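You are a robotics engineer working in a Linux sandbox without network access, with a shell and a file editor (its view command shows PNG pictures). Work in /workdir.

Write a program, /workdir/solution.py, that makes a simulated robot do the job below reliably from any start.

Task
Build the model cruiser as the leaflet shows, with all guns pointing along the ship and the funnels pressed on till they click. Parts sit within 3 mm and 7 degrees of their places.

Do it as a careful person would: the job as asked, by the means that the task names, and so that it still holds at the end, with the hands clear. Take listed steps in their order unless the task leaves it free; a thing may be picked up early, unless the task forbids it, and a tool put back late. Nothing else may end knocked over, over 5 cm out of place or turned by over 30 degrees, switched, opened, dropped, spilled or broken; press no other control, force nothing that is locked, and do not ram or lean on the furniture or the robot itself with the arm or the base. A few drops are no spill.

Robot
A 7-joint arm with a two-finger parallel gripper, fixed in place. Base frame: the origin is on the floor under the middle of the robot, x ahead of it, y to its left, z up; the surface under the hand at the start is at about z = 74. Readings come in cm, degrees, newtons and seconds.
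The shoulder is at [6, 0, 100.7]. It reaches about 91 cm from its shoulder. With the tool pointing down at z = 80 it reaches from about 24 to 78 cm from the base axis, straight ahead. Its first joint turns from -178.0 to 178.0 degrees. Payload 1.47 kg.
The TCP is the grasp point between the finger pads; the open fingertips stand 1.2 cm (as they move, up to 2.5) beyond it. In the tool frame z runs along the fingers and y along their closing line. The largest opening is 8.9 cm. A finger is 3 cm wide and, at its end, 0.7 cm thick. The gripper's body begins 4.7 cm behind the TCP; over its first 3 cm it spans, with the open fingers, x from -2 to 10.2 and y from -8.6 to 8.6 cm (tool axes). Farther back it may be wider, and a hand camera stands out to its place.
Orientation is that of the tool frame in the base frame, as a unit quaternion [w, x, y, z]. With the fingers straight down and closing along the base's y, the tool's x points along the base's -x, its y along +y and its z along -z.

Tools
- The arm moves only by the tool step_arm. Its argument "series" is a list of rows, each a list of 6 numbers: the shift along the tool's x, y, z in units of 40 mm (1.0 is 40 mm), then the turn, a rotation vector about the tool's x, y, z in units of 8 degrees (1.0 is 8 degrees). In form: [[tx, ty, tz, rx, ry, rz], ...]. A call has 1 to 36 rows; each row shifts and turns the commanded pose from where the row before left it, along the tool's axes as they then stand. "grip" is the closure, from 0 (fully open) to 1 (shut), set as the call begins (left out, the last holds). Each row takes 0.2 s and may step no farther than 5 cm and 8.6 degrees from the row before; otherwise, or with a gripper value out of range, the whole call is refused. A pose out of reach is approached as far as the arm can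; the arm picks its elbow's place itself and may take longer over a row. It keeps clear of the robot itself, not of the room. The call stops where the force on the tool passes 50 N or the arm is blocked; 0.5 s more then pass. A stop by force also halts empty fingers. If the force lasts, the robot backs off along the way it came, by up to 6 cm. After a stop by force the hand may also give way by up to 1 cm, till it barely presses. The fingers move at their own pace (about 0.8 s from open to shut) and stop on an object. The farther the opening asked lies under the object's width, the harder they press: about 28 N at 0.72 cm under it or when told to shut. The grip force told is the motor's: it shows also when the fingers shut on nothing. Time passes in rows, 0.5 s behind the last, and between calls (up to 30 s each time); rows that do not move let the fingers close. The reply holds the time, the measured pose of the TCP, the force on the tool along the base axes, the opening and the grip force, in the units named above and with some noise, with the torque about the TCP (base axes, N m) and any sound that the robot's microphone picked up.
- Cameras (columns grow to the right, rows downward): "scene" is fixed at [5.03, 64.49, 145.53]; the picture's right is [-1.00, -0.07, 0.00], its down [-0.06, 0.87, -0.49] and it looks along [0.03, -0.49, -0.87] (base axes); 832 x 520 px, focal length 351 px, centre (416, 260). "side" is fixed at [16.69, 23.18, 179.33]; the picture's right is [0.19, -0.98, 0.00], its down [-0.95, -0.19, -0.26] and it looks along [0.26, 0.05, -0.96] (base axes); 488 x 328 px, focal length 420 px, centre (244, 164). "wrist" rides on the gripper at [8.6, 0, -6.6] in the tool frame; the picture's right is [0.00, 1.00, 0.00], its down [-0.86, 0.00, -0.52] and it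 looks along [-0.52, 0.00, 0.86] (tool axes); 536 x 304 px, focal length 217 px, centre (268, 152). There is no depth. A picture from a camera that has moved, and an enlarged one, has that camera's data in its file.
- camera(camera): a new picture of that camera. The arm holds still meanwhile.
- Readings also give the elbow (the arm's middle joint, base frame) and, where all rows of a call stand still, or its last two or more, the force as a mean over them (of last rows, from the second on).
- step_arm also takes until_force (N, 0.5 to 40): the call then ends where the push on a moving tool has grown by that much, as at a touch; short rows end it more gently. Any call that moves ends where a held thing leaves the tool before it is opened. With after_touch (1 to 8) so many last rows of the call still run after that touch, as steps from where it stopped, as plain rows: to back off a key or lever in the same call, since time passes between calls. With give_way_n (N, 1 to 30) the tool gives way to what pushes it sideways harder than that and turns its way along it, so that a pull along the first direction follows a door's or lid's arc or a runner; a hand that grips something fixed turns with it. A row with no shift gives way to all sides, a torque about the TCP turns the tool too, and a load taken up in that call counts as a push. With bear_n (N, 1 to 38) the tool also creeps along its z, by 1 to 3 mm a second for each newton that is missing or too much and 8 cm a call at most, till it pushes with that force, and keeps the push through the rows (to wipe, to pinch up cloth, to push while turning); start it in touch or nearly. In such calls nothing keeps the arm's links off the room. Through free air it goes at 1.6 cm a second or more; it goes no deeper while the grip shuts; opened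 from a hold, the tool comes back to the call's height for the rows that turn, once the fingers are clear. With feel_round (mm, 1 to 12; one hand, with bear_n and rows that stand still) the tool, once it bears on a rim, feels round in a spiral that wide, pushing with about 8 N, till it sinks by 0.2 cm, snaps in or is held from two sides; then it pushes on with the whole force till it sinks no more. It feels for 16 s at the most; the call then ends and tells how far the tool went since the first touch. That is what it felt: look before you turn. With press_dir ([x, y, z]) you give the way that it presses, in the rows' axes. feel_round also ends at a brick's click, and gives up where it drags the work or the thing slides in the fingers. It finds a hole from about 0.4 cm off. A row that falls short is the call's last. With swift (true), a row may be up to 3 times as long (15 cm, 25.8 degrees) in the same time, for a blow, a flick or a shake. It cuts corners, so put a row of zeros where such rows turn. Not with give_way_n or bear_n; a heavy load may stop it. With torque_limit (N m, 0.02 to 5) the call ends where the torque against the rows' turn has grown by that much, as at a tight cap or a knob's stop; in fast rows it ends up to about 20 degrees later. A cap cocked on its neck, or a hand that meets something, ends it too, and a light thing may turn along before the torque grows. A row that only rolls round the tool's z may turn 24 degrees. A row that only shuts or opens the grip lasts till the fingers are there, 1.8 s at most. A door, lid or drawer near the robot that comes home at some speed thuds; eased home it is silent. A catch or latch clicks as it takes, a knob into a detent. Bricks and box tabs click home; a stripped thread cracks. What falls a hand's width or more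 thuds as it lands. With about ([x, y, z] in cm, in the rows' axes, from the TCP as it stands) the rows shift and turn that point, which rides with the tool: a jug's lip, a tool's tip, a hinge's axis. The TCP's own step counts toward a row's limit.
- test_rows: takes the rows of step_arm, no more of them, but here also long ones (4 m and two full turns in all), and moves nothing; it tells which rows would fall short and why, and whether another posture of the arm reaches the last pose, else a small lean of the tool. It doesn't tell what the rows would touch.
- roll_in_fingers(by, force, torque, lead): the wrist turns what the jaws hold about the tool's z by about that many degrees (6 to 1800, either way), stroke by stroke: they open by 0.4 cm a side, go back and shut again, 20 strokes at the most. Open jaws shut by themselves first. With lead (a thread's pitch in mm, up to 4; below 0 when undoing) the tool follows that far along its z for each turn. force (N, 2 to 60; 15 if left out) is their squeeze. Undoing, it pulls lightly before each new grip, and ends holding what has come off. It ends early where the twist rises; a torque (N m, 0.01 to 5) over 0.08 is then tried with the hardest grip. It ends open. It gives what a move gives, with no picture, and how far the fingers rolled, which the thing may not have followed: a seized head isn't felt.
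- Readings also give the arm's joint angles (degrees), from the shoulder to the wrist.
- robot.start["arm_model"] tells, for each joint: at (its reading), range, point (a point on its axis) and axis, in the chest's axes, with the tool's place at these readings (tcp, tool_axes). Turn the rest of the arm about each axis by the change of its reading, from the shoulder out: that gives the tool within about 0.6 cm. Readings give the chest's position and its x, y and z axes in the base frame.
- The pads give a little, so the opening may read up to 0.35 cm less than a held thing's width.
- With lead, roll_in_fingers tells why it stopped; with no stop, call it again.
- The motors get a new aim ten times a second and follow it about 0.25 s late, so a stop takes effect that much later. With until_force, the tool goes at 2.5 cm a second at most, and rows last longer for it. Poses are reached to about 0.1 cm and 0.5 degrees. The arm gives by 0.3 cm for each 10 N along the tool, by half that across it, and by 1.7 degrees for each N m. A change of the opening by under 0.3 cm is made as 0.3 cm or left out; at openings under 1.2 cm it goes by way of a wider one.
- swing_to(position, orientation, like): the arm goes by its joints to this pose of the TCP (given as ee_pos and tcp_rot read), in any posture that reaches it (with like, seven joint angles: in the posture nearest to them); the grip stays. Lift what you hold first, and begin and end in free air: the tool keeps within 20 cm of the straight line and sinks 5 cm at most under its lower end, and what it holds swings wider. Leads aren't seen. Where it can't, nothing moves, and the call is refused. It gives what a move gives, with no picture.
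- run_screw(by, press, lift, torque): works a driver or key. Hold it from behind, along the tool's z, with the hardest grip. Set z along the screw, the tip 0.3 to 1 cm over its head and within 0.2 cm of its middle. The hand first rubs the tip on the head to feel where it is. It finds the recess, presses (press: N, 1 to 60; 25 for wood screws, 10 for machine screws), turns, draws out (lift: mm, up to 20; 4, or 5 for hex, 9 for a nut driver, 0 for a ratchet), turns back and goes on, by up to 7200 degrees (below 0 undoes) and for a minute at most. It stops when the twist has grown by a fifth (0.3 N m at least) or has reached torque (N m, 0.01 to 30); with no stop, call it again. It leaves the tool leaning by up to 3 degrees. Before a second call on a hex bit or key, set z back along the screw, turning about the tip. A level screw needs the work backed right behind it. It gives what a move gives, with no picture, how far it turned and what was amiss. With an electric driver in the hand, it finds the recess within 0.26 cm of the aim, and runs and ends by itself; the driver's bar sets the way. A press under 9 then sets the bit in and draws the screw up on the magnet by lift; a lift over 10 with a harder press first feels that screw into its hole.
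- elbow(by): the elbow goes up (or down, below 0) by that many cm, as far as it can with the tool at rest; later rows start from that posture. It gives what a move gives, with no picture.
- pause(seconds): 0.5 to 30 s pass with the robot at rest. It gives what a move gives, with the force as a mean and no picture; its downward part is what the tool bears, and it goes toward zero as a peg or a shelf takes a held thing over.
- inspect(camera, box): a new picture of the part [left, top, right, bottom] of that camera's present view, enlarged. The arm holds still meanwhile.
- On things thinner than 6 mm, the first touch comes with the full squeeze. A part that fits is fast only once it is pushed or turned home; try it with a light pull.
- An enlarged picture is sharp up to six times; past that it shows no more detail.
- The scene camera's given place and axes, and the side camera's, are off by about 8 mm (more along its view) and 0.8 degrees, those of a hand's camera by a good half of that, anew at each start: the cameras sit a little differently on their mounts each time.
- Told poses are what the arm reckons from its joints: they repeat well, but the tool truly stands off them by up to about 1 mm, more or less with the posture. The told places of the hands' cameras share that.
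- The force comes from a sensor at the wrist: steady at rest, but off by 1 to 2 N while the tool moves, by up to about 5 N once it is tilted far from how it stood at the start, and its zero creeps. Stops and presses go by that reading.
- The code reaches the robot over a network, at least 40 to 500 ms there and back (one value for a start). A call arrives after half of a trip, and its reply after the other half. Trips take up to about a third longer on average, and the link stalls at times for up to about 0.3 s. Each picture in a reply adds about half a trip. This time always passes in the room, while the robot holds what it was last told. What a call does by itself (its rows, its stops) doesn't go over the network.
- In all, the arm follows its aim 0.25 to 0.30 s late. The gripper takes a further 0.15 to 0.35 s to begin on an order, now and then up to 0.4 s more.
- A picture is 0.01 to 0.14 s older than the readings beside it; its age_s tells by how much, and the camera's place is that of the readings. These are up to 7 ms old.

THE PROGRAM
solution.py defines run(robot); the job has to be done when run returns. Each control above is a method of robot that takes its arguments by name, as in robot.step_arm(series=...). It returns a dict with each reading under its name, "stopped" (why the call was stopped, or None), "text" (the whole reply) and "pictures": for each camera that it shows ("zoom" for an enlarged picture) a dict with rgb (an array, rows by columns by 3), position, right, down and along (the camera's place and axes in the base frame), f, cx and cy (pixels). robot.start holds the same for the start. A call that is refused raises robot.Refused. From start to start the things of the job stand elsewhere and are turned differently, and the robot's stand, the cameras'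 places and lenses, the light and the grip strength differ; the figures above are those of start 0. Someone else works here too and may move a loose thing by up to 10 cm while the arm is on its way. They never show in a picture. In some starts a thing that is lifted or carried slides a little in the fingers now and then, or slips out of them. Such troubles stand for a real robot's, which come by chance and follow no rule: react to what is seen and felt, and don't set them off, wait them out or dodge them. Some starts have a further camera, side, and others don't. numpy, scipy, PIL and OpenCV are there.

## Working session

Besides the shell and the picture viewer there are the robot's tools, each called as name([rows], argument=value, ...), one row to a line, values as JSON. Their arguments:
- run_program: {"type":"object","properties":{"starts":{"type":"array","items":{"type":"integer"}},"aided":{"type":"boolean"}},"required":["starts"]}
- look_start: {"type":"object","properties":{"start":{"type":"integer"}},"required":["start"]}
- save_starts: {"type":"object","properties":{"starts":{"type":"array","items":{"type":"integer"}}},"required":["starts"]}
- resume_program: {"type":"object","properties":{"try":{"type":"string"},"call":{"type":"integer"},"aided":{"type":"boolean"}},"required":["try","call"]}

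Start 0 reads:
t: 0.0
ee_pos: [51.24, 4.7, 102.93]
tcp_rot: [0.0, 0.001, 1.0, 0.0]
wrist_force: [0.0, 0.0, 0.0]
moment: [0.0, 0.0, 0.0]
gripper_width: 8.88
gripper_force: 0.1
joint angles: [95.4, -29.5, -74.1, 110.2, -28.8, 80.0, -150.9]
elbow: [12.29, -12.7, 126.89]
chest position: [-0.01, 0.01, 100.7]
chest axes: [[1.0, 0.0, 0.0], [0.0, 1.0, 0.0], [0.0, 0.0, 1.0]]
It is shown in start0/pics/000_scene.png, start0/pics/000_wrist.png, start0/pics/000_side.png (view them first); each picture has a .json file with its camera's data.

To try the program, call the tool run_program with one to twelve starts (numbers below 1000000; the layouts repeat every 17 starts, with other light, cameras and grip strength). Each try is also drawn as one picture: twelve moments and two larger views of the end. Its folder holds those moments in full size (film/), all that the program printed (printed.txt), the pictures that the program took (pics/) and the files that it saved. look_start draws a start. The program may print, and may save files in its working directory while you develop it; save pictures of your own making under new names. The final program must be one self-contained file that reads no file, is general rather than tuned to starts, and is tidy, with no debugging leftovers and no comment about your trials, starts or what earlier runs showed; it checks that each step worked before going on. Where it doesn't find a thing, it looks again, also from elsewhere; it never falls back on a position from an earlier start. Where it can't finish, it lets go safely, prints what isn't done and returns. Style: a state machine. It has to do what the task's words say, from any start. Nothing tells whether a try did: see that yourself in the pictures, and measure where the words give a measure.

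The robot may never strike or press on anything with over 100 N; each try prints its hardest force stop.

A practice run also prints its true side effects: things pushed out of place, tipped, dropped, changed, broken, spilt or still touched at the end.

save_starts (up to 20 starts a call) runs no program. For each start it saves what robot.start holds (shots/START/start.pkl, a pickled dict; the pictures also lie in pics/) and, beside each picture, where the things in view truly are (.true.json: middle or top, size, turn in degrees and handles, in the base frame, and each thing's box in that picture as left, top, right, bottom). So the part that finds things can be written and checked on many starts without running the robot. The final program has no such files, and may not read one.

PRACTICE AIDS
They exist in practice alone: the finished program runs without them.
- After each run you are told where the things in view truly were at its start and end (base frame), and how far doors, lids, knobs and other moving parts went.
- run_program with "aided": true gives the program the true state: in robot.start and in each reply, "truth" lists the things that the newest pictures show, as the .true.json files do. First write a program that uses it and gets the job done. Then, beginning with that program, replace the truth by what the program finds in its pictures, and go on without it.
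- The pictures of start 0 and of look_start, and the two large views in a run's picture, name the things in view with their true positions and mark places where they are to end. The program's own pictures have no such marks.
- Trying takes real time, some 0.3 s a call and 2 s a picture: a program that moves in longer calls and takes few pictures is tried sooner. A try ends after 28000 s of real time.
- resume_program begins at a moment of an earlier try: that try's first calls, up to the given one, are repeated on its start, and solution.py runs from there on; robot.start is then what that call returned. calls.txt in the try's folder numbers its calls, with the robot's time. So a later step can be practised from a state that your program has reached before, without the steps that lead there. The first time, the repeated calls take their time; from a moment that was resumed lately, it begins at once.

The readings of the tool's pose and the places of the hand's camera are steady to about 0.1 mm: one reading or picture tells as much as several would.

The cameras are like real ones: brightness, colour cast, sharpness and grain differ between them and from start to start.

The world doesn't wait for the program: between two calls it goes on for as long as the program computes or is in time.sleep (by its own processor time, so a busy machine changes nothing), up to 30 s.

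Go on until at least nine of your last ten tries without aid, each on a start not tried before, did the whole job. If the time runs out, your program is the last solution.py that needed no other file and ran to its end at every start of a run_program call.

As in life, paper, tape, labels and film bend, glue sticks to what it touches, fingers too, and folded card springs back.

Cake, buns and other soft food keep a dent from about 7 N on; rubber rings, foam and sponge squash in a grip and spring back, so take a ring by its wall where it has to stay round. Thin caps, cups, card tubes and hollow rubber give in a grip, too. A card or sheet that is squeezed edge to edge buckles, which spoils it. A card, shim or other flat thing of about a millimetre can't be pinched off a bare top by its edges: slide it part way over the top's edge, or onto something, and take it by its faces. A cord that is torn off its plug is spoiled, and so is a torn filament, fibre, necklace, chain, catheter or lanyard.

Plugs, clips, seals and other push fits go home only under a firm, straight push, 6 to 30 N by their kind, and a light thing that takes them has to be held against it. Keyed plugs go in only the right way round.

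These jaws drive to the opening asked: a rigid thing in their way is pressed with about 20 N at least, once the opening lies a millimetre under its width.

```bash
cd /workdir; ls -laR . | head -50; cat start0/pics/*.json; nproc; free -g; python3 -V
```

```text
.:
total 16
drwxr-xr-x  4 agent agent 4096 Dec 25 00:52 .
drwxr-xr-x 22 root  root  4096 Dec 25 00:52 ..
drwxr-xr-x  2 agent agent 4096 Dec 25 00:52 pics
drwxr-xr-x  3 agent agent 4096 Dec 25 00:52 start0

./pics:
total 8
drwxr-xr-x 2 agent agent 4096 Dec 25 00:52 .
drwxr-xr-x 4 agent agent 4096 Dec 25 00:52 ..

./start0:
total 12
drwxr-xr-x 3 agent agent 4096 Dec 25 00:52 .
drwxr-xr-x 4 agent agent 4096 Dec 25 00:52 ..
drwxr-xr-x 2 agent agent 4096 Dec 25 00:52 pics

./start0/pics:
total 1280
drwxr-xr-x 2 agent agent   4096 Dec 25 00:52 .
drwxr-xr-x 3 agent agent   4096 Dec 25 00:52 ..
-rw-r--r-- 1 agent agent    196 Jan  1  1970 000_scene.json
-rw-r--r-- 1 agent agent 684495 Jan  1  1970 000_scene.png
-rw-r--r-- 1 agent agent    195 Jan  1  1970 000_side.json
-rw-r--r-- 1 agent agent 304613 Jan  1  1970 000_side.png
-rw-r--r-- 1 agent agent    192 Jan  1  1970 000_wrist.json
-rw-r--r-- 1 agent agent 292748 Jan  1  1970 000_wrist.png
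{"position": [5.03, 64.49, 145.53], "right": [-0.9977, -0.0679, 0.0], "down": [-0.0592, 0.8694, -0.4906], "along": [0.0333, -0.4894, -0.8714], "f": 351.1, "cx": 416.0, "cy": 260.0, "age_s": 0.079}{"position": [16.69, 23.18, 179.33], "right": [0.1937, -0.9811, 0.0], "down": [-0.9467, -0.1869, -0.2623], "along": [0.2573, 0.0508, -0.965], "f": 420.2, "cx": 244.0, "cy": 164.0, "age_s": 0.055}{"position": [42.64, 4.7, 109.57], "right": [0.0024, 1.0, -0.0007], "down": [0.8559, -0.0017, 0.5173], "along": [0.5173, -0.0019, -0.8559], "f": 216.8, "cx": 268.0, "cy": 152.0, "age_s": 0.02}2
               total        used        free      shared  buff/cache   available
Mem:               3           0           3           0           0           3
Swap:              0           0           0
Python 3.13.15
```

View /workdir/start0/pics/000_scene.png

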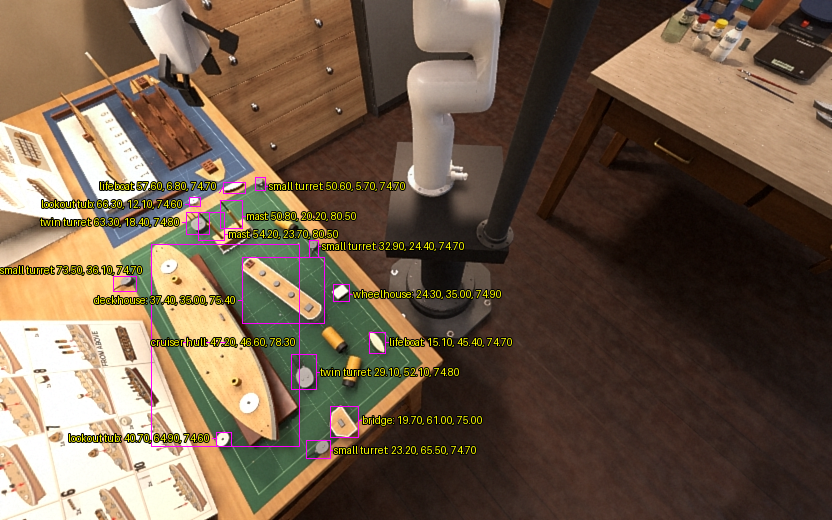

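View /workdir/start0/pics/000_wrist.png

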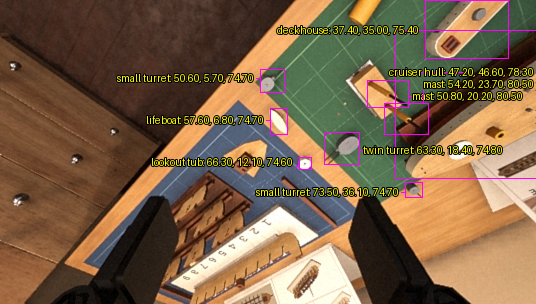

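View /workdir/start0/pics/000_side.png

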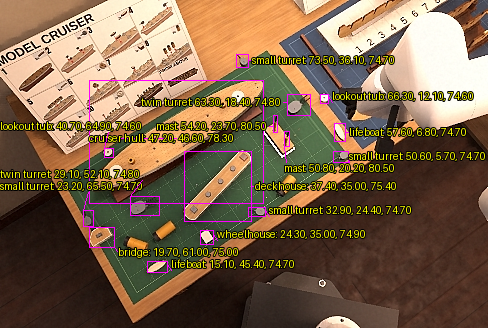

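save_starts(starts=[0,1,2,3,4,5,6,7,8,9,10,11,12,13,14,15,16])

```text
shots/0: start.pkl, pics/000_scene.true.json, pics/000_wrist.true.json, pics/000_side.true.json
shots/1: start.pkl, pics/000_scene.true.json, pics/000_wrist.true.json, pics/000_side.true.json
shots/2: start.pkl, pics/000_scene.true.json, pics/000_wrist.true.json, pics/000_side.true.json
shots/3: start.pkl, pics/000_scene.true.json, pics/000_wrist.true.json, pics/000_side.true.json
shots/4: start.pkl, pics/000_scene.true.json, pics/000_wrist.true.json, pics/000_side.true.json
shots/5: start.pkl, pics/000_scene.true.json, pics/000_wrist.true.json, pics/000_side.true.json
shots/6: start.pkl, pics/000_scene.true.json, pics/000_wrist.true.json, pics/000_side.true.json
shots/7: start.pkl, pics/000_scene.true.json, pics/000_wrist.true.json, pics/000_side.true.json
shots/8: start.pkl, pics/000_scene.true.json, pics/000_wrist.true.json, pics/000_side.true.json
shots/9: start.pkl, pics/000_scene.true.json, pics/000_wrist.true.json, pics/000_side.true.json
shots/10: start.pkl, pics/000_scene.true.json, pics/000_wrist.true.json, pics/000_side.true.json
shots/11: start.pkl, pics/000_scene.true.json, pics/000_wrist.true.json, pics/000_side.true.json
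shots/12: start.pkl, pics/000_scene.true.json, pics/000_wrist.true.json, pics/000_side.true.json
shots/13: start.pkl, pics/000_scene.true.json, pics/000_wrist.true.json, pics/000_side.true.json
shots/14: start.pkl, pics/000_scene.true.json, pics/000_wrist.true.json, pics/000_side.true.json
shots/15: start.pkl, pics/000_scene.true.json, pics/000_wrist.true.json, pics/000_side.true.json
shots/16: start.pkl, pics/000_scene.true.json, pics/000_wrist.true.json, pics/000_side.true.json
```

```bash
cd /workdir; ls shots/0 shots/0/pics; cat shots/0/pics/000_scene.true.json; echo; python3 -c "
import pickle
d=pickle.load(open('shots/0/start.pkl','rb'))
for k,v in d.items():
    if k=='pictures':
        for c,p in v.items(): print(c,{a:(b.shape if hasattr(b,'shape') and a=='rgb' else b) for a,b in p.items()})
    else: print(k,v)
"; pip list 2>/dev/null
```

```text
shots/0:
pics
start.pkl

shots/0/pics:
000_scene.json
000_scene.png
000_scene.true.json
000_side.json
000_side.png
000_side.true.json
000_wrist.json
000_wrist.png
000_wrist.true.json
{"time_s": 0.0, "things": [{"name": "cruiser hull", "centre": [47.2, 46.6, 78.3], "size": [50.0, 10.0, 8.6], "yaw": -45.0, "tilt": 0, "foot_top_z": [74.0, 82.6], "box": [151, 244, 299, 446]}, {"name": "small turret", "centre": [23.2, 65.5, 74.7], "size": [4.3, 1.9, 1.5], "yaw": -143.0, "tilt": 0, "foot_top_z": [74.0, 75.5], "box": [306, 440, 330, 458]}, {"name": "small turret", "centre": [32.9, 24.4, 74.7], "size": [4.3, 1.9, 1.5], "yaw": -87.0, "tilt": 0, "foot_top_z": [74.0, 75.5], "box": [309, 240, 318, 257]}, {"name": "small turret", "centre": [73.5, 36.1, 74.7], "size": [4.3, 1.9, 1.5], "yaw": -130.0, "tilt": 0, "foot_top_z": [74.0, 75.5], "box": [113, 276, 136, 291]}, {"name": "small turret", "centre": [50.6, 5.7, 74.7], "size": [4.3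, 1.9, 1.5], "yaw": -49.0, "tilt": 0, "foot_top_z": [74.0, 75.5], "box": [255, 177, 265, 190]}, {"name": "twin turret", "centre": [29.1, 52.1, 74.8], "size": [7.1, 3.0, 1.7], "yaw": 128.0, "tilt": 0, "foot_top_z": [74.0, 75.7], "box": [291, 354, 316, 389]}, {"name": "lifeboat", "centre": [15.1, 45.4, 74.7], "size": [5.3, 1.6, 1.5], "yaw": 131.0, "tilt": 0, "foot_top_z": [74.0, 75.5], "box": [369, 332, 385, 353]}, {"name": "twin turret", "centre": [63.3, 18.4, 74.8], "size": [7.1, 3.0, 1.7], "yaw": 140.0, "tilt": 0, "foot_top_z": [74.0, 75.7], "box": [186, 212, 209, 234]}, {"name": "lifeboat", "centre": [57.6, 6.8, 74.7], "size": [5.3, 1.6, 1.5], "yaw": 34.0, "tilt": 0, "foot_top_z": [74.0, 75.5], "box": [223, 182, 245, 193]}, {"name": "deckhouse", "centre": [37.4, 35.0, 75.4], "size": [22.3, 3.9, 2.8], "yaw": -31.0, "tilt": 0, "foot_top_z": [74.0, 76.8], "box": [242, 257, 324, 323]}, {"name": "bridge", "centre": [19.7, 61.0, 75.0], "size": [3.5, 5.2, 2.1], "yaw": -136.0, "tilt": 0, "foot_top_z": [74.0, 76.1], "box": [330, 406, 358, 437]}, {"name": "wheelhouse", "centre": [24.3, 35.0, 74.9], "size": [2.1, 2.7, 1.7], "yaw": 135.0, "tilt": 0, "foot_top_z": [74.0, 75.7], "box": [333, 284, 349, 301]}, {"name": "mast", "centre": [50.8, 20.2, 80.5], "size": [0.7, 0.7, 12.2], "yaw": -44.0, "tilt": 0, "foot_top_z": [74.4, 86.6], "box": [220, 200, 242, 228]}, {"name": "lookout tub", "centre": [66.3, 12.1, 74.6], "size": [2.2, 2.2, 1.3], "yaw": 41.0, "tilt": 0, "foot_top_z": [74.0, 75.3], "box": [189, 197, 200, 206]}, {"name": "mast", "centre": [54.2, 23.7, 80.5], "size": [0.7, 0.7, 12.2], "yaw": -44.0, "tilt": 0, "foot_top_z": [74.4, 86.6], "box": [198, 212, 224, 240]}, {"name": "lookout tub", "centre": [40.7, 64.9, 74.6], "size": [2.2, 2.2, 1.3], "yaw": -130.0, "tilt": 0, "foot_top_z":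 [74.0, 75.3], "box": [216, 432, 231, 446]}]}
stopped None
text t: 0.0
ee_pos: [51.24, 4.7, 102.93]
tcp_rot: [0.0, 0.001, 1.0, 0.0]
wrist_force: [0.0, 0.0, 0.0]
moment: [0.0, 0.0, 0.0]
gripper_width: 8.88
gripper_force: 0.1
joint angles: [95.4, -29.5, -74.1, 110.2, -28.8, 80.0, -150.9]
elbow: [12.29, -12.7, 126.89]
chest position: [-0.01, 0.01, 100.7]
chest axes: [[1.0, 0.0, 0.0], [0.0, 1.0, 0.0], [0.0, 0.0, 1.0]]
t 0.0
ee_pos [51.24, 4.7, 102.93]
tcp_rot [0.0, 0.001, 1.0, 0.0]
wrist_force [0.0, 0.0, 0.0]
moment [0.0, 0.0, 0.0]
gripper_width 8.88
gripper_force 0.1
joint angles [95.4, -29.5, -74.1, 110.2, -28.8, 80.0, -150.9]
elbow [12.29, -12.7, 126.89]
chest position [-0.01, 0.01, 100.7]
chest axes [[1.0, 0.0, 0.0], [0.0, 1.0, 0.0], [0.0, 0.0, 1.0]]
scene {'position': array([  5.03,  64.49, 145.53]), 'right': array([-0.9977, -0.0679,  0.    ]), 'down': array([-0.0592,  0.8694, -0.4906]), 'along': array([ 0.0333, -0.4894, -0.8714]), 'f': 351.1, 'cx': 416.0, 'cy': 260.0, 'age_s': 0.079, 'rgb': (520, 832, 3)}
wrist {'position': array([ 42.64,   4.7 , 109.57]), 'right': array([ 2.4e-03,  1.0e+00, -7.0e-04]), 'down': array([ 0.8559, -0.0017,  0.5173]), 'along': array([ 0.5173, -0.0019, -0.8559]), 'f': 216.8, 'cx': 268.0, 'cy': 152.0, 'age_s': 0.02, 'rgb': (304, 536, 3)}
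side {'position': array([ 16.69,  23.18, 179.33]), 'right': array([ 0.1937, -0.9811,  0.    ]), 'down': array([-0.9467, -0.1869, -0.2623]), 'along': array([ 0.2573,  0.0508, -0.965 ]), 'f': 420.2, 'cx': 244.0, 'cy': 164.0, 'age_s': 0.055, 'rgb': (328, 488, 3)}
arm_model {'at': [95.41, -29.52, -74.11, 110.24, -28.77, 80.0, -150.9], 'range': [[-175.0, 175.0], [-116.0, 118.0], [-175.0, 175.0], [-3.0, 181.0], [-175.0, 175.0], [-95.0, 178.0], [-175.0, 175.0]], 'point': [[6.0, 0.0, 0.0], [6.0, 0.0, 0.0], [7.36, -14.37, 25.5], [12.27, -12.65, 26.2], [44.61, 1.01, 26.92], [44.61, 1.01, 26.92], [51.25, 4.69, 17.21]], 'axis': [[0.0, 0.0, 1.0], [-0.9956, -0.0942, 0.0], [0.0464, -0.4906, 0.8702], [-0.3515, 0.8074, 0.4739], [0.8612, 0.4773, -0.1744], [-0.4848, 0.8746, -0.0001], [-0.0006, -0.0004, -1.0]], 'slides': [False, False, False, False, False, False, False], 'tcp': [51.24, 4.68, 2.23], 'tool_axes': [[-1.0, 0.0018, 0.0006], [0.0018, 1.0, -0.0004], [-0.0006, -0.0004, -1.0]]}
```

```bash
cd /workdir; mkdir -p v; python3 -c "
import cv2,numpy as np
ims=[cv2.imread(f'shots/{s}/pics/000_scene.png') for s in range(17)]
print([i.shape for i in ims])
ims=[cv2.resize(i,(832,520)) for i in ims]
for k in range(3):
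    sub=ims[k*6:k*6+6]
    while len(sub)<6: sub.append(np.zeros_like(ims[0]))
    cv2.imwrite(f'v/sc{k}.png',np.vstack([np.hstack(sub[i*2:i*2+2]) for i in range(3)]))
"
```

```text
[(520, 832, 3), (520, 832, 3), (520, 832, 3), (520, 832, 3), (520, 832, 3), (520, 832, 3), (520, 832, 3), (520, 832, 3), (520, 832, 3), (520, 832, 3), (520, 832, 3), (520, 832, 3), (520, 832, 3), (520, 832, 3), (520, 832, 3), (520, 832, 3), (520, 832, 3)]
```

View /workdir/v/sc0.png

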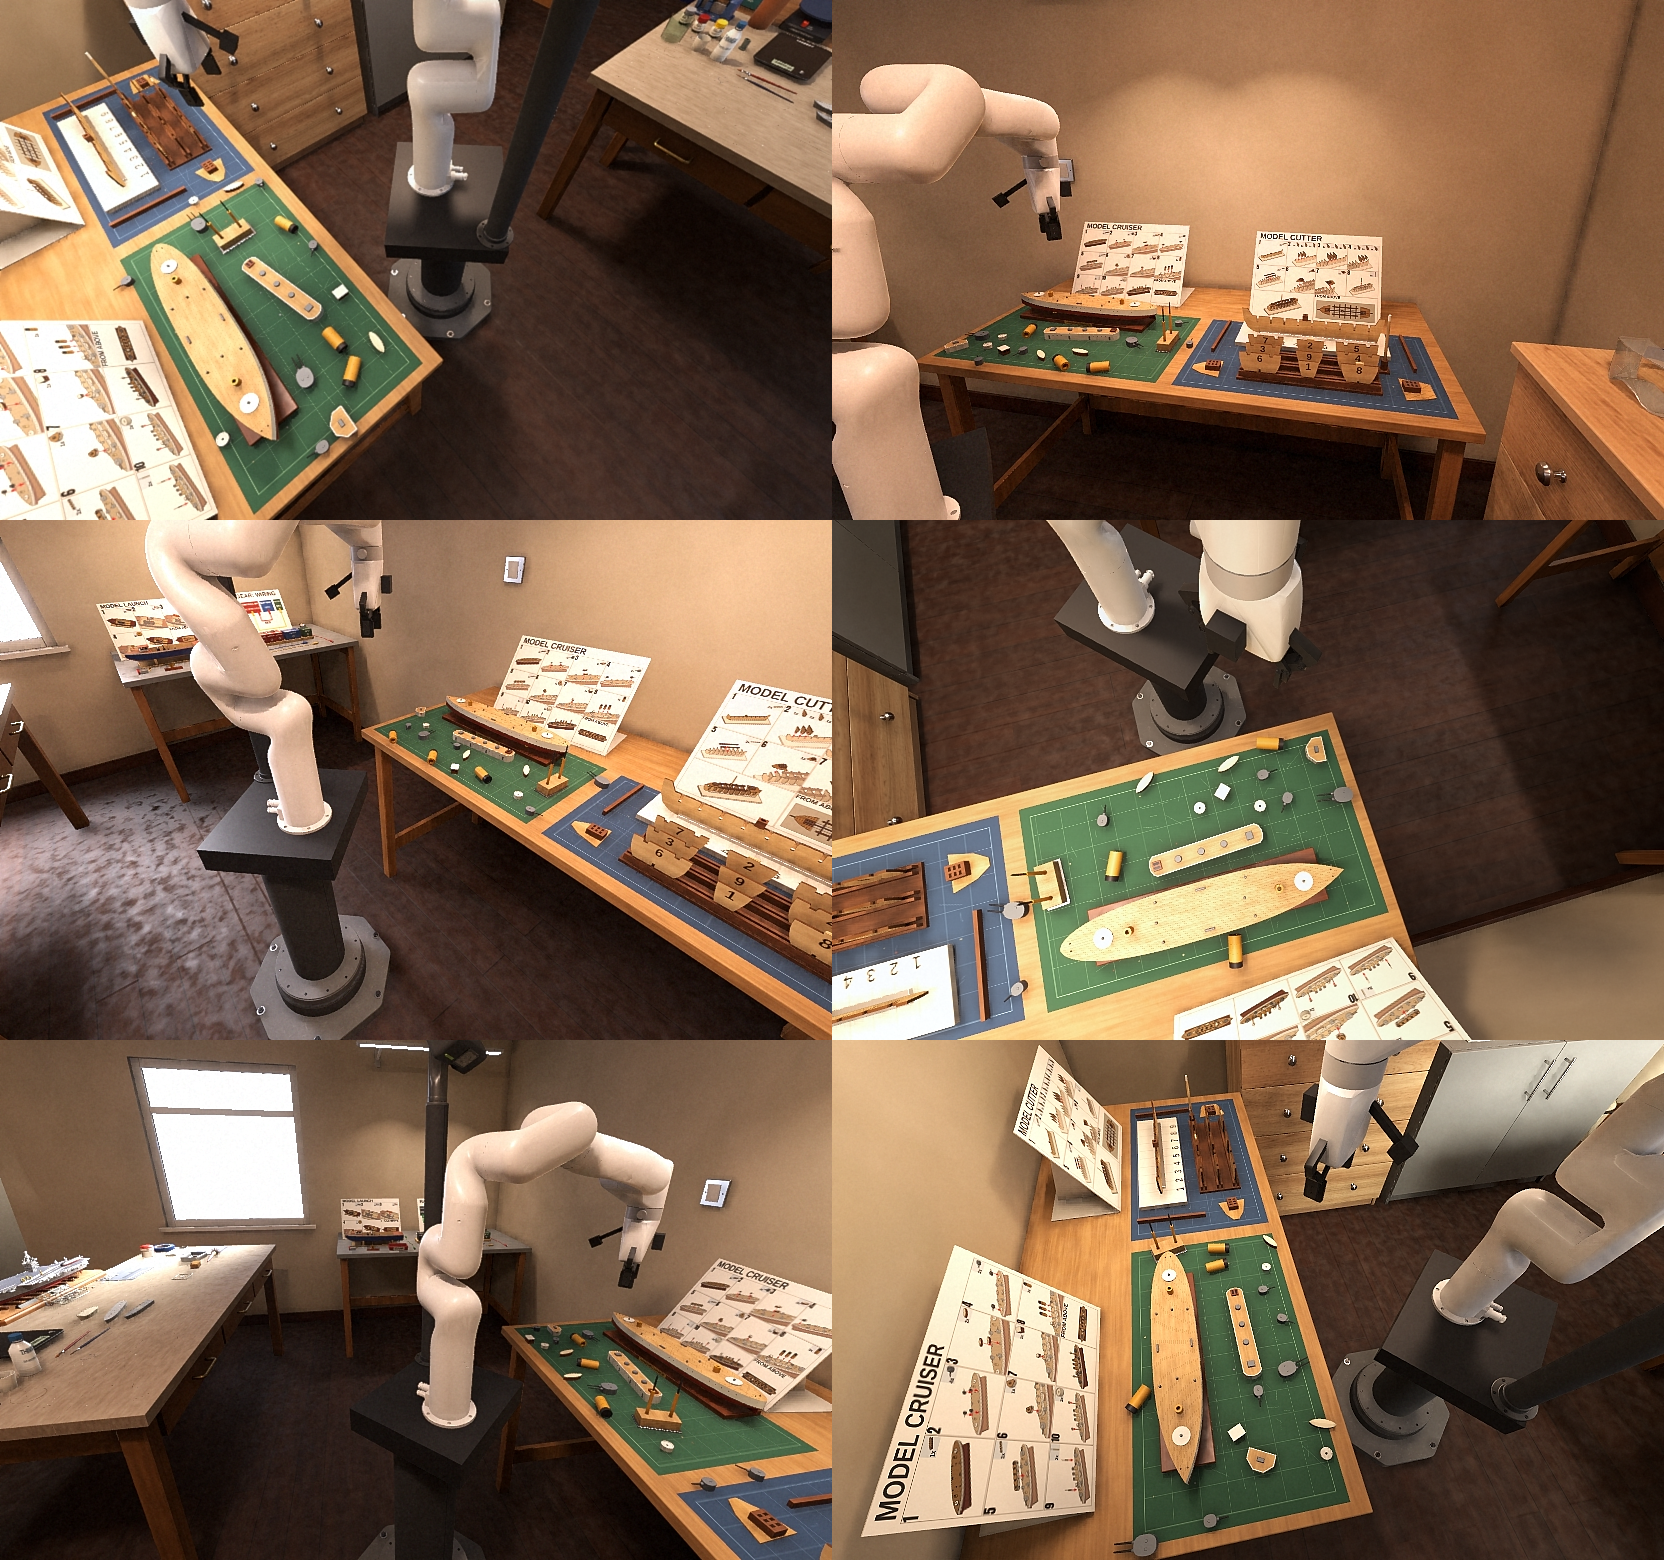

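View /workdir/v/sc1.png

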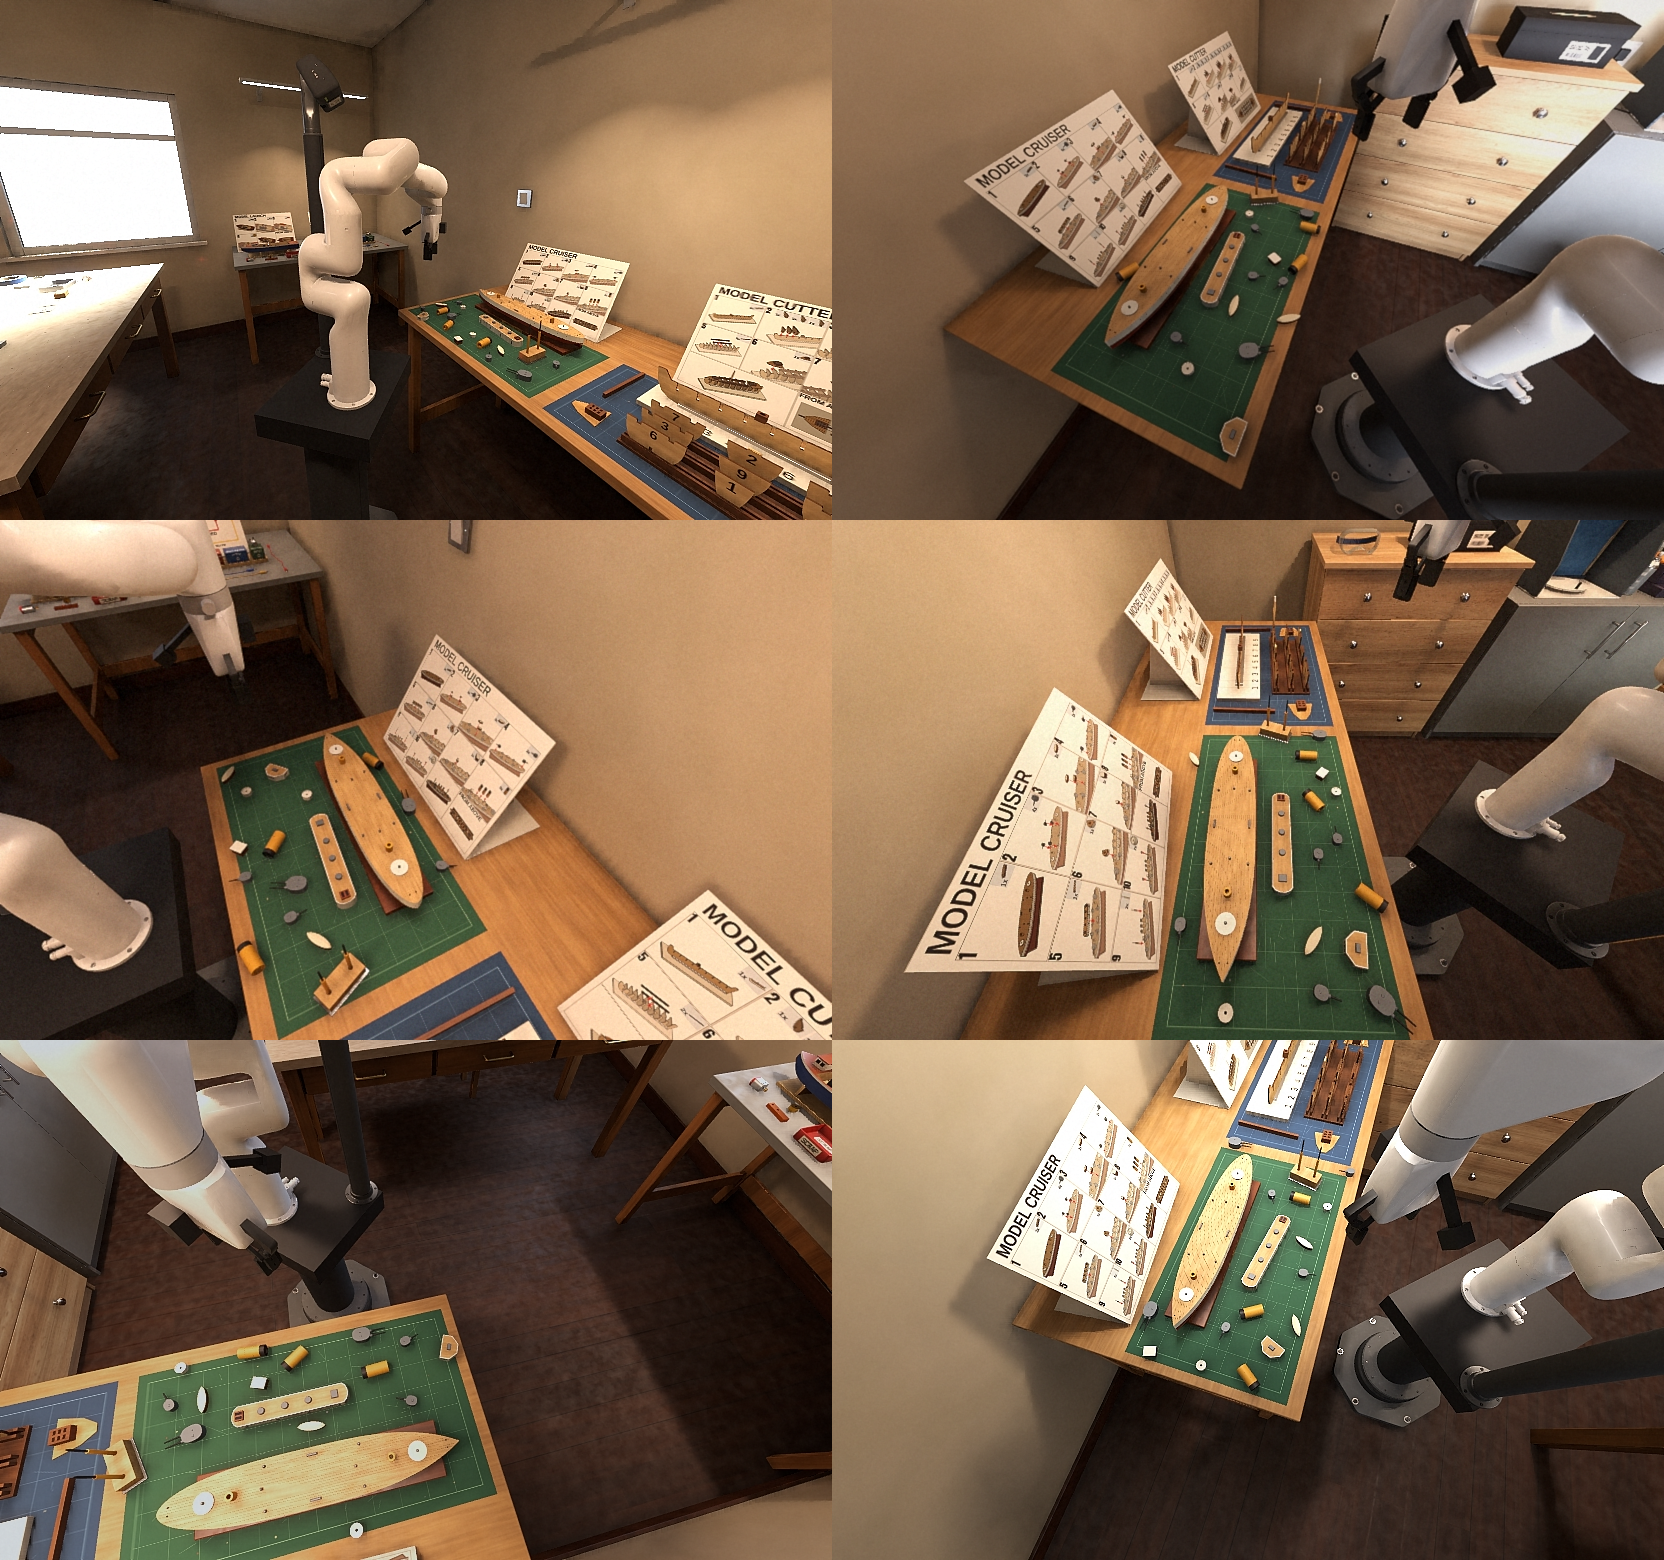

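View /workdir/v/sc2.png

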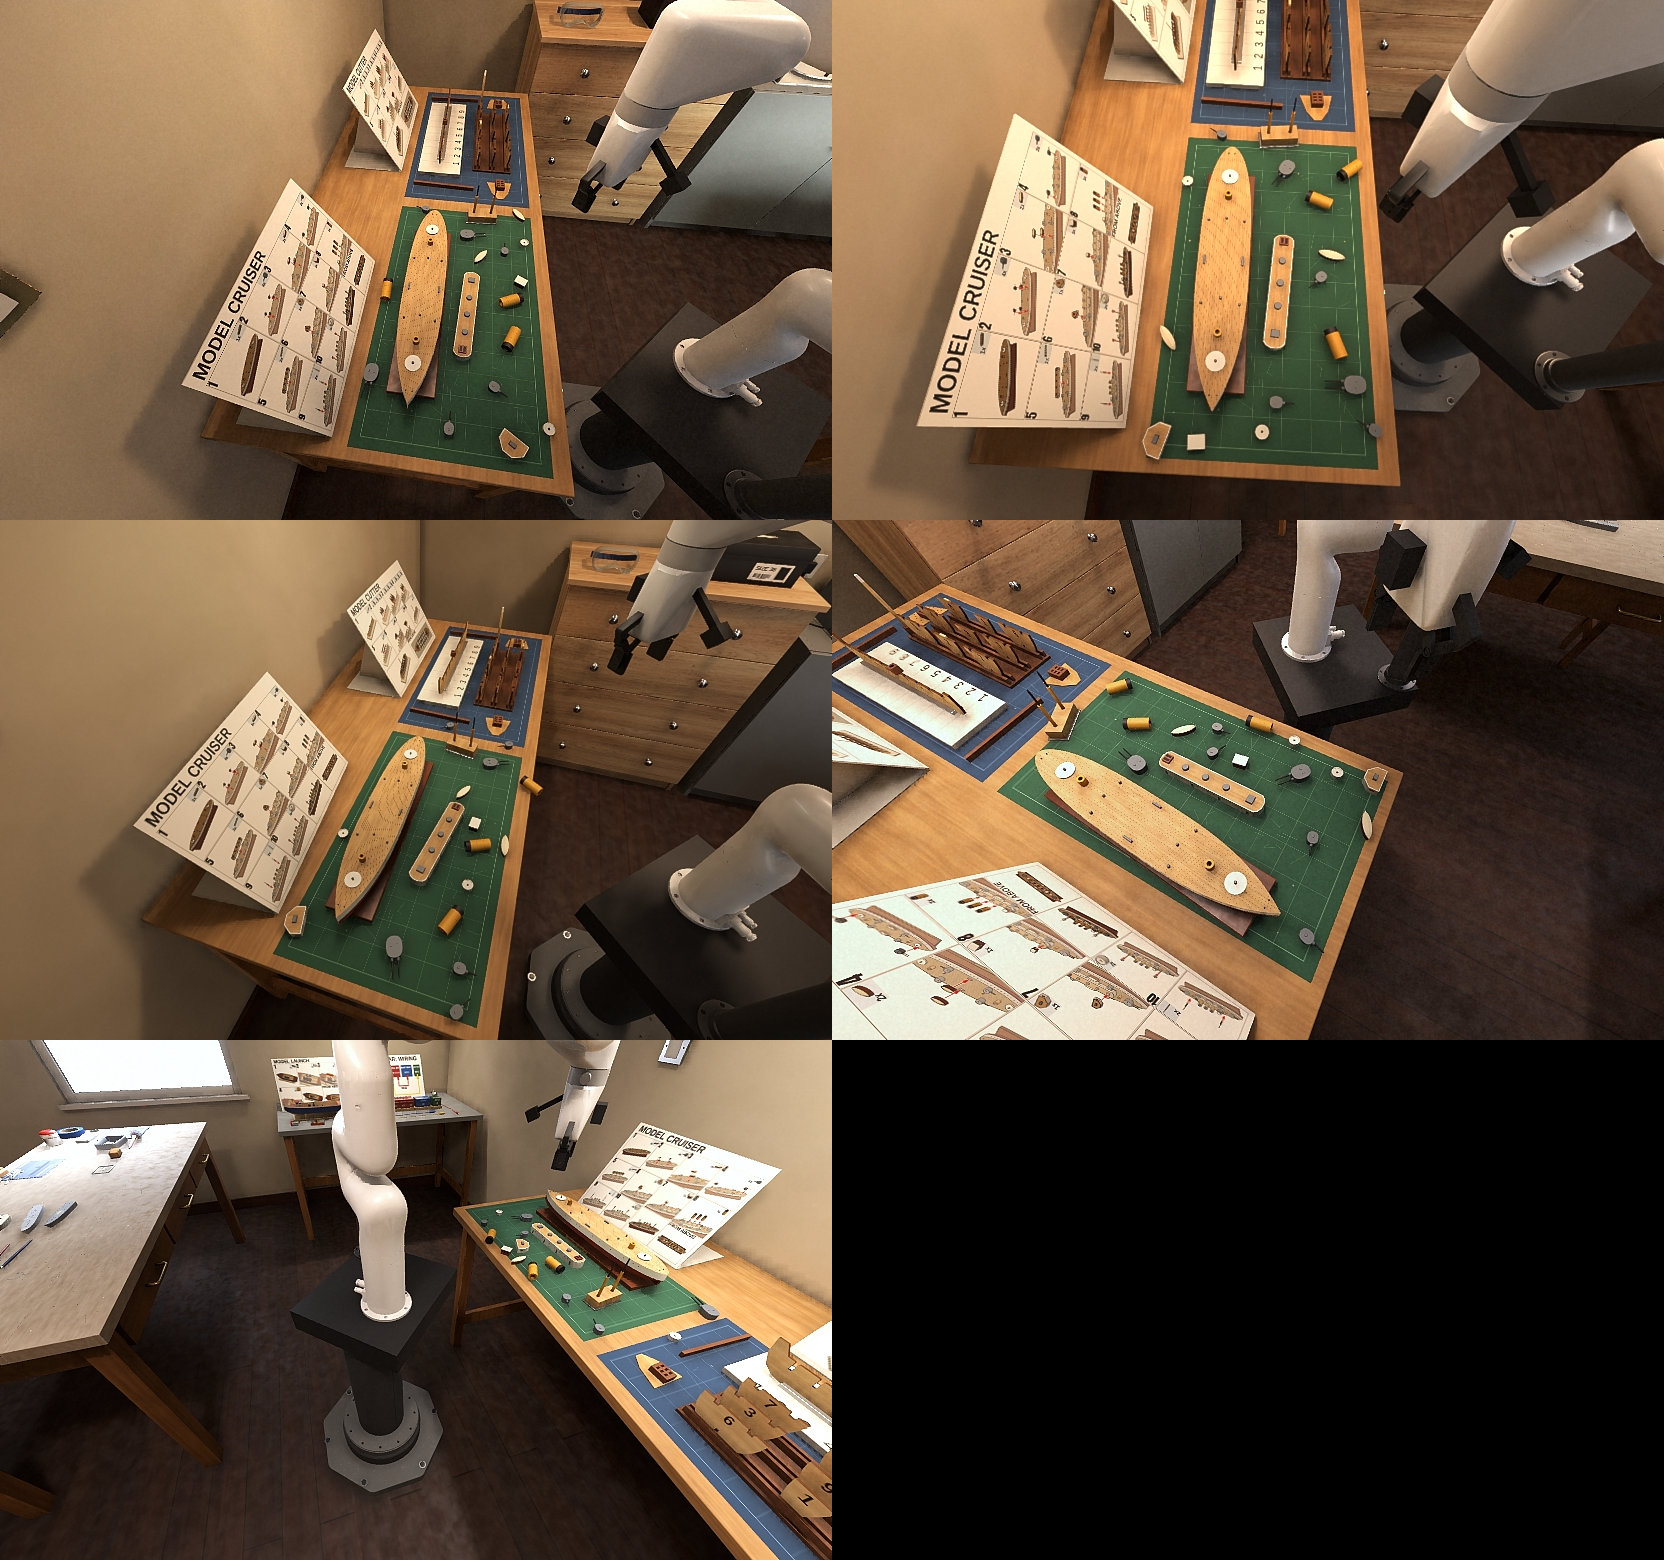

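```bash
cd /workdir; cat > solution.py <<'EOF'
import numpy as np
from PIL import Image
def run(robot):
    p=robot.start['pictures']['scene']
    if abs(p['position'][0]-0)>=0:
        print(p['position'])
    r=robot.inspect(camera='scene', box=[235,215,365,310])
    print(r['text'])
    print({k:v for k,v in r['pictures']['zoom'].items() if k!='rgb'}, r['pictures']['zoom']['rgb'].shape)
    r=robot.inspect(camera='wrist', box=[200,100,336,200])
    print(r['text'])
    print({k:v for k,v in r['pictures']['zoom'].items() if k!='rgb'}, r['pictures']['zoom']['rgb'].shape)
    r=robot.inspect(camera='wrist', box=[0,0,536,304])
    print({k:v for k,v in r['pictures']['zoom'].items() if k!='rgb'}, r['pictures']['zoom']['rgb'].shape)
    r=robot.inspect(camera='wrist', box=[200,100,240,200])
    print({k:v for k,v in r['pictures']['zoom'].items() if k!='rgb'}, r['pictures']['zoom']['rgb'].shape)
    r=robot.step_arm(series=[[0,0,-0.5,0,0,0]]*3,grip=0.5)
    print(r['text']); print(r.keys(), r['pictures'].keys())
    r=robot.test_rows(series=[[0,0,-5,0,0,0],[-30,0,0,0,0,0]])
    print(r)
    r=robot.pause(seconds=0.5)
    print(r)
    print([a for a in dir(robot)])
    print(robot.start.get('truth'))
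EOF
python3 -c "
import pickle,numpy as np
for s in range(17):
    d=pickle.load(open(f'shots/{s}/start.pkl','rb'))
    print(s,d['ee_pos'],d['tcp_rot'],d['chest position'],d['joint angles'],d['gripper_width'])
    for c,p in d['pictures'].items(): print('   ',c,p['rgb'].shape,p['position'],p['along'],p['f'])
"
```

```text
0 [51.24, 4.7, 102.93] [0.0, 0.001, 1.0, 0.0] [-0.01, 0.01, 100.7] [95.4, -29.5, -74.1, 110.2, -28.8, 80.0, -150.9] 8.88
    scene (520, 832, 3) [  5.03  64.49 145.53] [ 0.0333 -0.4894 -0.8714] 351.1
    wrist (304, 536, 3) [ 42.64   4.7  109.57] [ 0.5173 -0.0019 -0.8559] 216.8
    side (328, 488, 3) [ 16.69  23.18 179.33] [ 0.2573  0.0508 -0.965 ] 420.2
1 [35.79, 39.62, 109.62] [0.0, 0.0, 1.0, 0.0] [0.01, 0.0, 100.68] [52.7, 3.8, 0.4, 91.2, 0.0, 85.0, -126.9] 8.88
    scene (520, 832, 3) [ 22.82 -63.8  130.  ] [ 0.5355  0.7895 -0.2998] 399.7
    wrist (304, 536, 3) [ 27.19  39.66 116.24] [ 5.166e-01 -1.000e-04 -8.562e-01] 216.8
    side (328, 488, 3) [ 58.6   58.   174.93] [-0.1373 -0.1122 -0.9842] 385.6
2 [17.84, 33.25, 110.36] [0.0, -0.001, 1.0, -0.001] [0.02, 0.01, 100.71] [71.2, -23.7, -0.6, 117.6, -0.3, 86.2, -109.4] 8.88
    scene (520, 832, 3) [ 39.9  -64.15 129.85] [-0.0862  0.8176 -0.5693] 363.6
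    wrist (304, 536, 3) [  9.24  33.25 116.99] [ 5.171e-01 -6.000e-04 -8.559e-01] 216.8
    side (328, 488, 3) [ 29.32  26.86 182.07] [ 0.1997 -0.0167 -0.9797] 384.2
3 [18.58, 38.55, 104.9] [0.0, 0.0, 1.0, 0.0] [-0.02, 0.01, 100.69] [72.3, -14.3, -0.4, 118.4, -0.1, 76.0, -108.0] 8.9
    scene (520, 832, 3) [ 39.82  49.9  145.41] [-0.1727 -0.0995 -0.9799] 363.3
    wrist (304, 536, 3) [  9.98  38.52 111.53] [ 5.161e-01 -3.000e-04 -8.565e-01] 216.8
    side (328, 488, 3) [ 44.41   6.08 180.27] [ 0.0141  0.3125 -0.9498] 328.6
4 [33.42, 41.13, 101.43] [0.0, 0.0, 1.0, 0.0] [-0.0, 0.01, 100.7] [56.0, 3.3, 0.3, 105.3, 0.0, 71.4, -123.7] 8.88
    scene (520, 832, 3) [ 39.45 -64.2  130.06] [-0.5277  0.7685 -0.3619] 369.2
    wrist (304, 536, 3) [ 24.83  41.09 108.02] [ 0.5167  0.002  -0.8562] 216.8
    side (328, 488, 3) [ 14.22  19.25 211.69] [ 0.171   0.0787 -0.9821] 450.6
5 [37.98, 19.14, 108.99] [0.0, 0.0, 1.0, 0.001] [0.0, 0.01, 100.7] [61.1, -22.8, -24.0, 117.0, -9.1, 84.0, -140.3] 8.88
    scene (520, 832, 3) [ 22.31  64.54 145.56] [ 0.2991 -0.4403 -0.8466] 352.6
    wrist (304, 536, 3) [ 29.34  19.1  115.59] [ 0.5167  0.0031 -0.8562] 216.8
    side (328, 488, 3) [ 36.81  26.61 183.05] [ 0.0884  0.0836 -0.9926] 306.3
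6 [16.92, 47.22, 101.81] [0.0, 0.0, 1.0, 0.0] [-0.03, 0.01, 100.72] [76.5, 1.3, 0.5, 107.0, 0.0, 71.7, -103.0] 8.88
    scene (520, 832, 3) [ 39.75 -64.02 130.17] [-0.2372  0.9348 -0.2645] 313.9
    wrist (304, 536, 3) [  8.24  47.16 108.4 ] [ 5.187e-01  3.000e-04 -8.550e-01] 216.8
    side (328, 488, 3) [ 34.3   26.13 177.16] [ 0.1105  0.1037 -0.9884] 300.4
7 [36.47, 14.29, 109.69] [0.0, 0.0, 1.0, 0.0] [0.01, 0.01, 100.71] [69.1, -33.5, -31.1, 120.7, -16.6, 88.9, -137.3] 8.88
    scene (520, 832, 3) [  5.6   49.76 129.62] [ 0.5704 -0.2332 -0.7875] 278.8
    wrist (304, 536, 3) [ 27.82  14.25 116.34] [ 5.160e-01  6.000e-04 -8.566e-01] 216.8
    side (328, 488, 3) [ 11.68  38.77 176.98] [ 0.3121 -0.0406 -0.9492] 350.3
8 [40.39, 22.58, 102.83] [0.0, -0.001, 1.0, 0.0] [-0.02, 0.04, 100.7] [48.8, -13.4, -14.0, 120.4, -3.4, 72.6, -143.8] 8.87
    scene (520, 832, 3) [ 40.32 -49.36 145.68] [ 0.307   0.6101 -0.7304] 403.0
    wrist (304, 536, 3) [ 31.76  22.55 109.46] [ 5.175e-01  4.000e-04 -8.557e-01] 216.8
    side (328, 488, 3) [ 26.3  -15.63 177.04] [ 0.1633  0.1032 -0.9812] 292.1
9 [44.41, 1.19, 110.63] [0.0, 0.0, 1.0, 0.0] [0.0, -0.01, 100.69] [80.4, -39.9, -52.9, 110.0, -30.9, 95.8, -148.5] 8.9
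    scene (520, 832, 3) [ 22.46  64.57 129.61] [ 0.4386 -0.4102 -0.7996] 278.8
    wrist (304, 536, 3) [ 35.76   1.15 117.25] [ 5.173e-01  6.000e-04 -8.558e-01] 216.8
    side (328, 488, 3) [ 19.8   25.51 176.92] [ 0.2394  0.0633 -0.9689] 347.3
10 [28.73, 29.62, 105.45] [0.0, 0.0, 1.0, 0.001] [-0.01, -0.0, 100.69] [51.6, -20.6, 0.7, 123.2, 0.3, 77.4, -127.9] 8.88
    scene (520, 832, 3) [ 39.6   64.76 145.51] [-0.3787 -0.2313 -0.8961] 348.0
    wrist (304, 536, 3) [ 20.13  29.6  112.06] [ 5.179e-01  4.000e-04 -8.554e-01] 216.8
    side (328, 488, 3) [ 26.33  30.2  183.08] [ 0.182   0.0115 -0.9832] 389.5
11 [21.28, 34.24, 105.77] [0.0, 0.0, 1.0, 0.0] [0.01, 0.01, 100.71] [66.8, -20.2, -0.7, 122.3, -0.3, 78.0, -113.8] 8.87
    scene (520, 832, 3) [  5.36  64.81 145.48] [ 0.3457 -0.1791 -0.9211] 323.7
    wrist (304, 536, 3) [ 12.66  34.24 112.38] [ 5.176e-01 -7.000e-04 -8.556e-01] 216.8
    side (328, 488, 3) [ 46.2   14.74 180.24] [-0.1011  0.2091 -0.9726] 356.5
12 [40.4, 9.91, 104.43] [0.0, 0.001, 1.0, 0.0] [0.01, -0.0, 100.7] [86.8, -44.7, -50.1, 125.0, -32.7, 87.8, -132.2] 8.88
    scene (520, 832, 3) [ 22.5   64.63 145.6 ] [ 0.4753 -0.357  -0.8042] 340.7
    wrist (304, 536, 3) [ 31.74   9.96 111.07] [ 5.173e-01 -8.000e-04 -8.558e-01] 216.8
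    side (328, 488, 3) [ 39.82  10.2  180.81] [ 0.0561  0.1139 -0.9919] 289.8
13 [27.57, 31.11, 106.39] [0.0, 0.0, 1.0, 0.0] [0.01, 0.01, 100.71] [54.7, -19.5, 0.4, 120.6, 0.1, 78.9, -124.9] 8.87
    scene (520, 832, 3) [ 22.3   64.73 145.48] [ 0.2835 -0.2591 -0.9233] 398.4
    wrist (304, 536, 3) [ 18.91  31.16 113.  ] [ 5.17e-01 -3.00e-04 -8.56e-01] 216.8
    side (328, 488, 3) [  3.62   0.23 207.13] [ 0.299   0.2915 -0.9087] 450.6
14 [39.04, 4.11, 111.57] [0.001, 0.001, 1.0, 0.0] [-0.02, -0.02, 100.69] [77.5, -45.6, -42.6, 116.2, -29.4, 99.4, -140.4] 8.89
    scene (520, 832, 3) [  5.61  64.68 145.65] [ 0.5758 -0.3023 -0.7596] 362.0
    wrist (304, 536, 3) [ 30.4    4.11 118.2 ] [ 5.174e-01 -8.000e-04 -8.558e-01] 216.8
    side (328, 488, 3) [ 39.02  25.18 180.17] [ 0.1252  0.0843 -0.9885] 418.3
15 [12.89, 36.58, 102.74] [0.0, 0.0, 1.0, 0.0] [-0.0, 0.01, 100.7] [79.4, -20.6, -0.1, 127.5, 0.0, 73.1, -100.7] 8.87
    scene (520, 832, 3) [ 39.85  64.49 129.54] [-0.1422 -0.4833 -0.8638] 325.9
    wrist (304, 536, 3) [  4.27  36.52 109.39] [ 5.160e-01  2.000e-04 -8.566e-01] 216.8
    side (328, 488, 3) [ 37.87 -18.86 206.15] [ 0.0176  0.3619 -0.932 ] 450.6
16 [33.9, 37.62, 102.51] [0.0, -0.001, 1.0, 0.0] [0.01, -0.0, 100.7] [52.3, -1.9, 1.1, 109.5, 0.0, 72.4, -126.7] 8.89
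    scene (520, 832, 3) [ 39.65 -49.32 129.73] [-0.3378  0.6497 -0.681 ] 329.4
    wrist (304, 536, 3) [ 25.23  37.58 109.15] [ 5.168e-01  4.000e-04 -8.560e-01] 216.8
    side (328, 488, 3) [ -5.55  27.06 208.59] [ 0.3508  0.0857 -0.9325] 450.6
```

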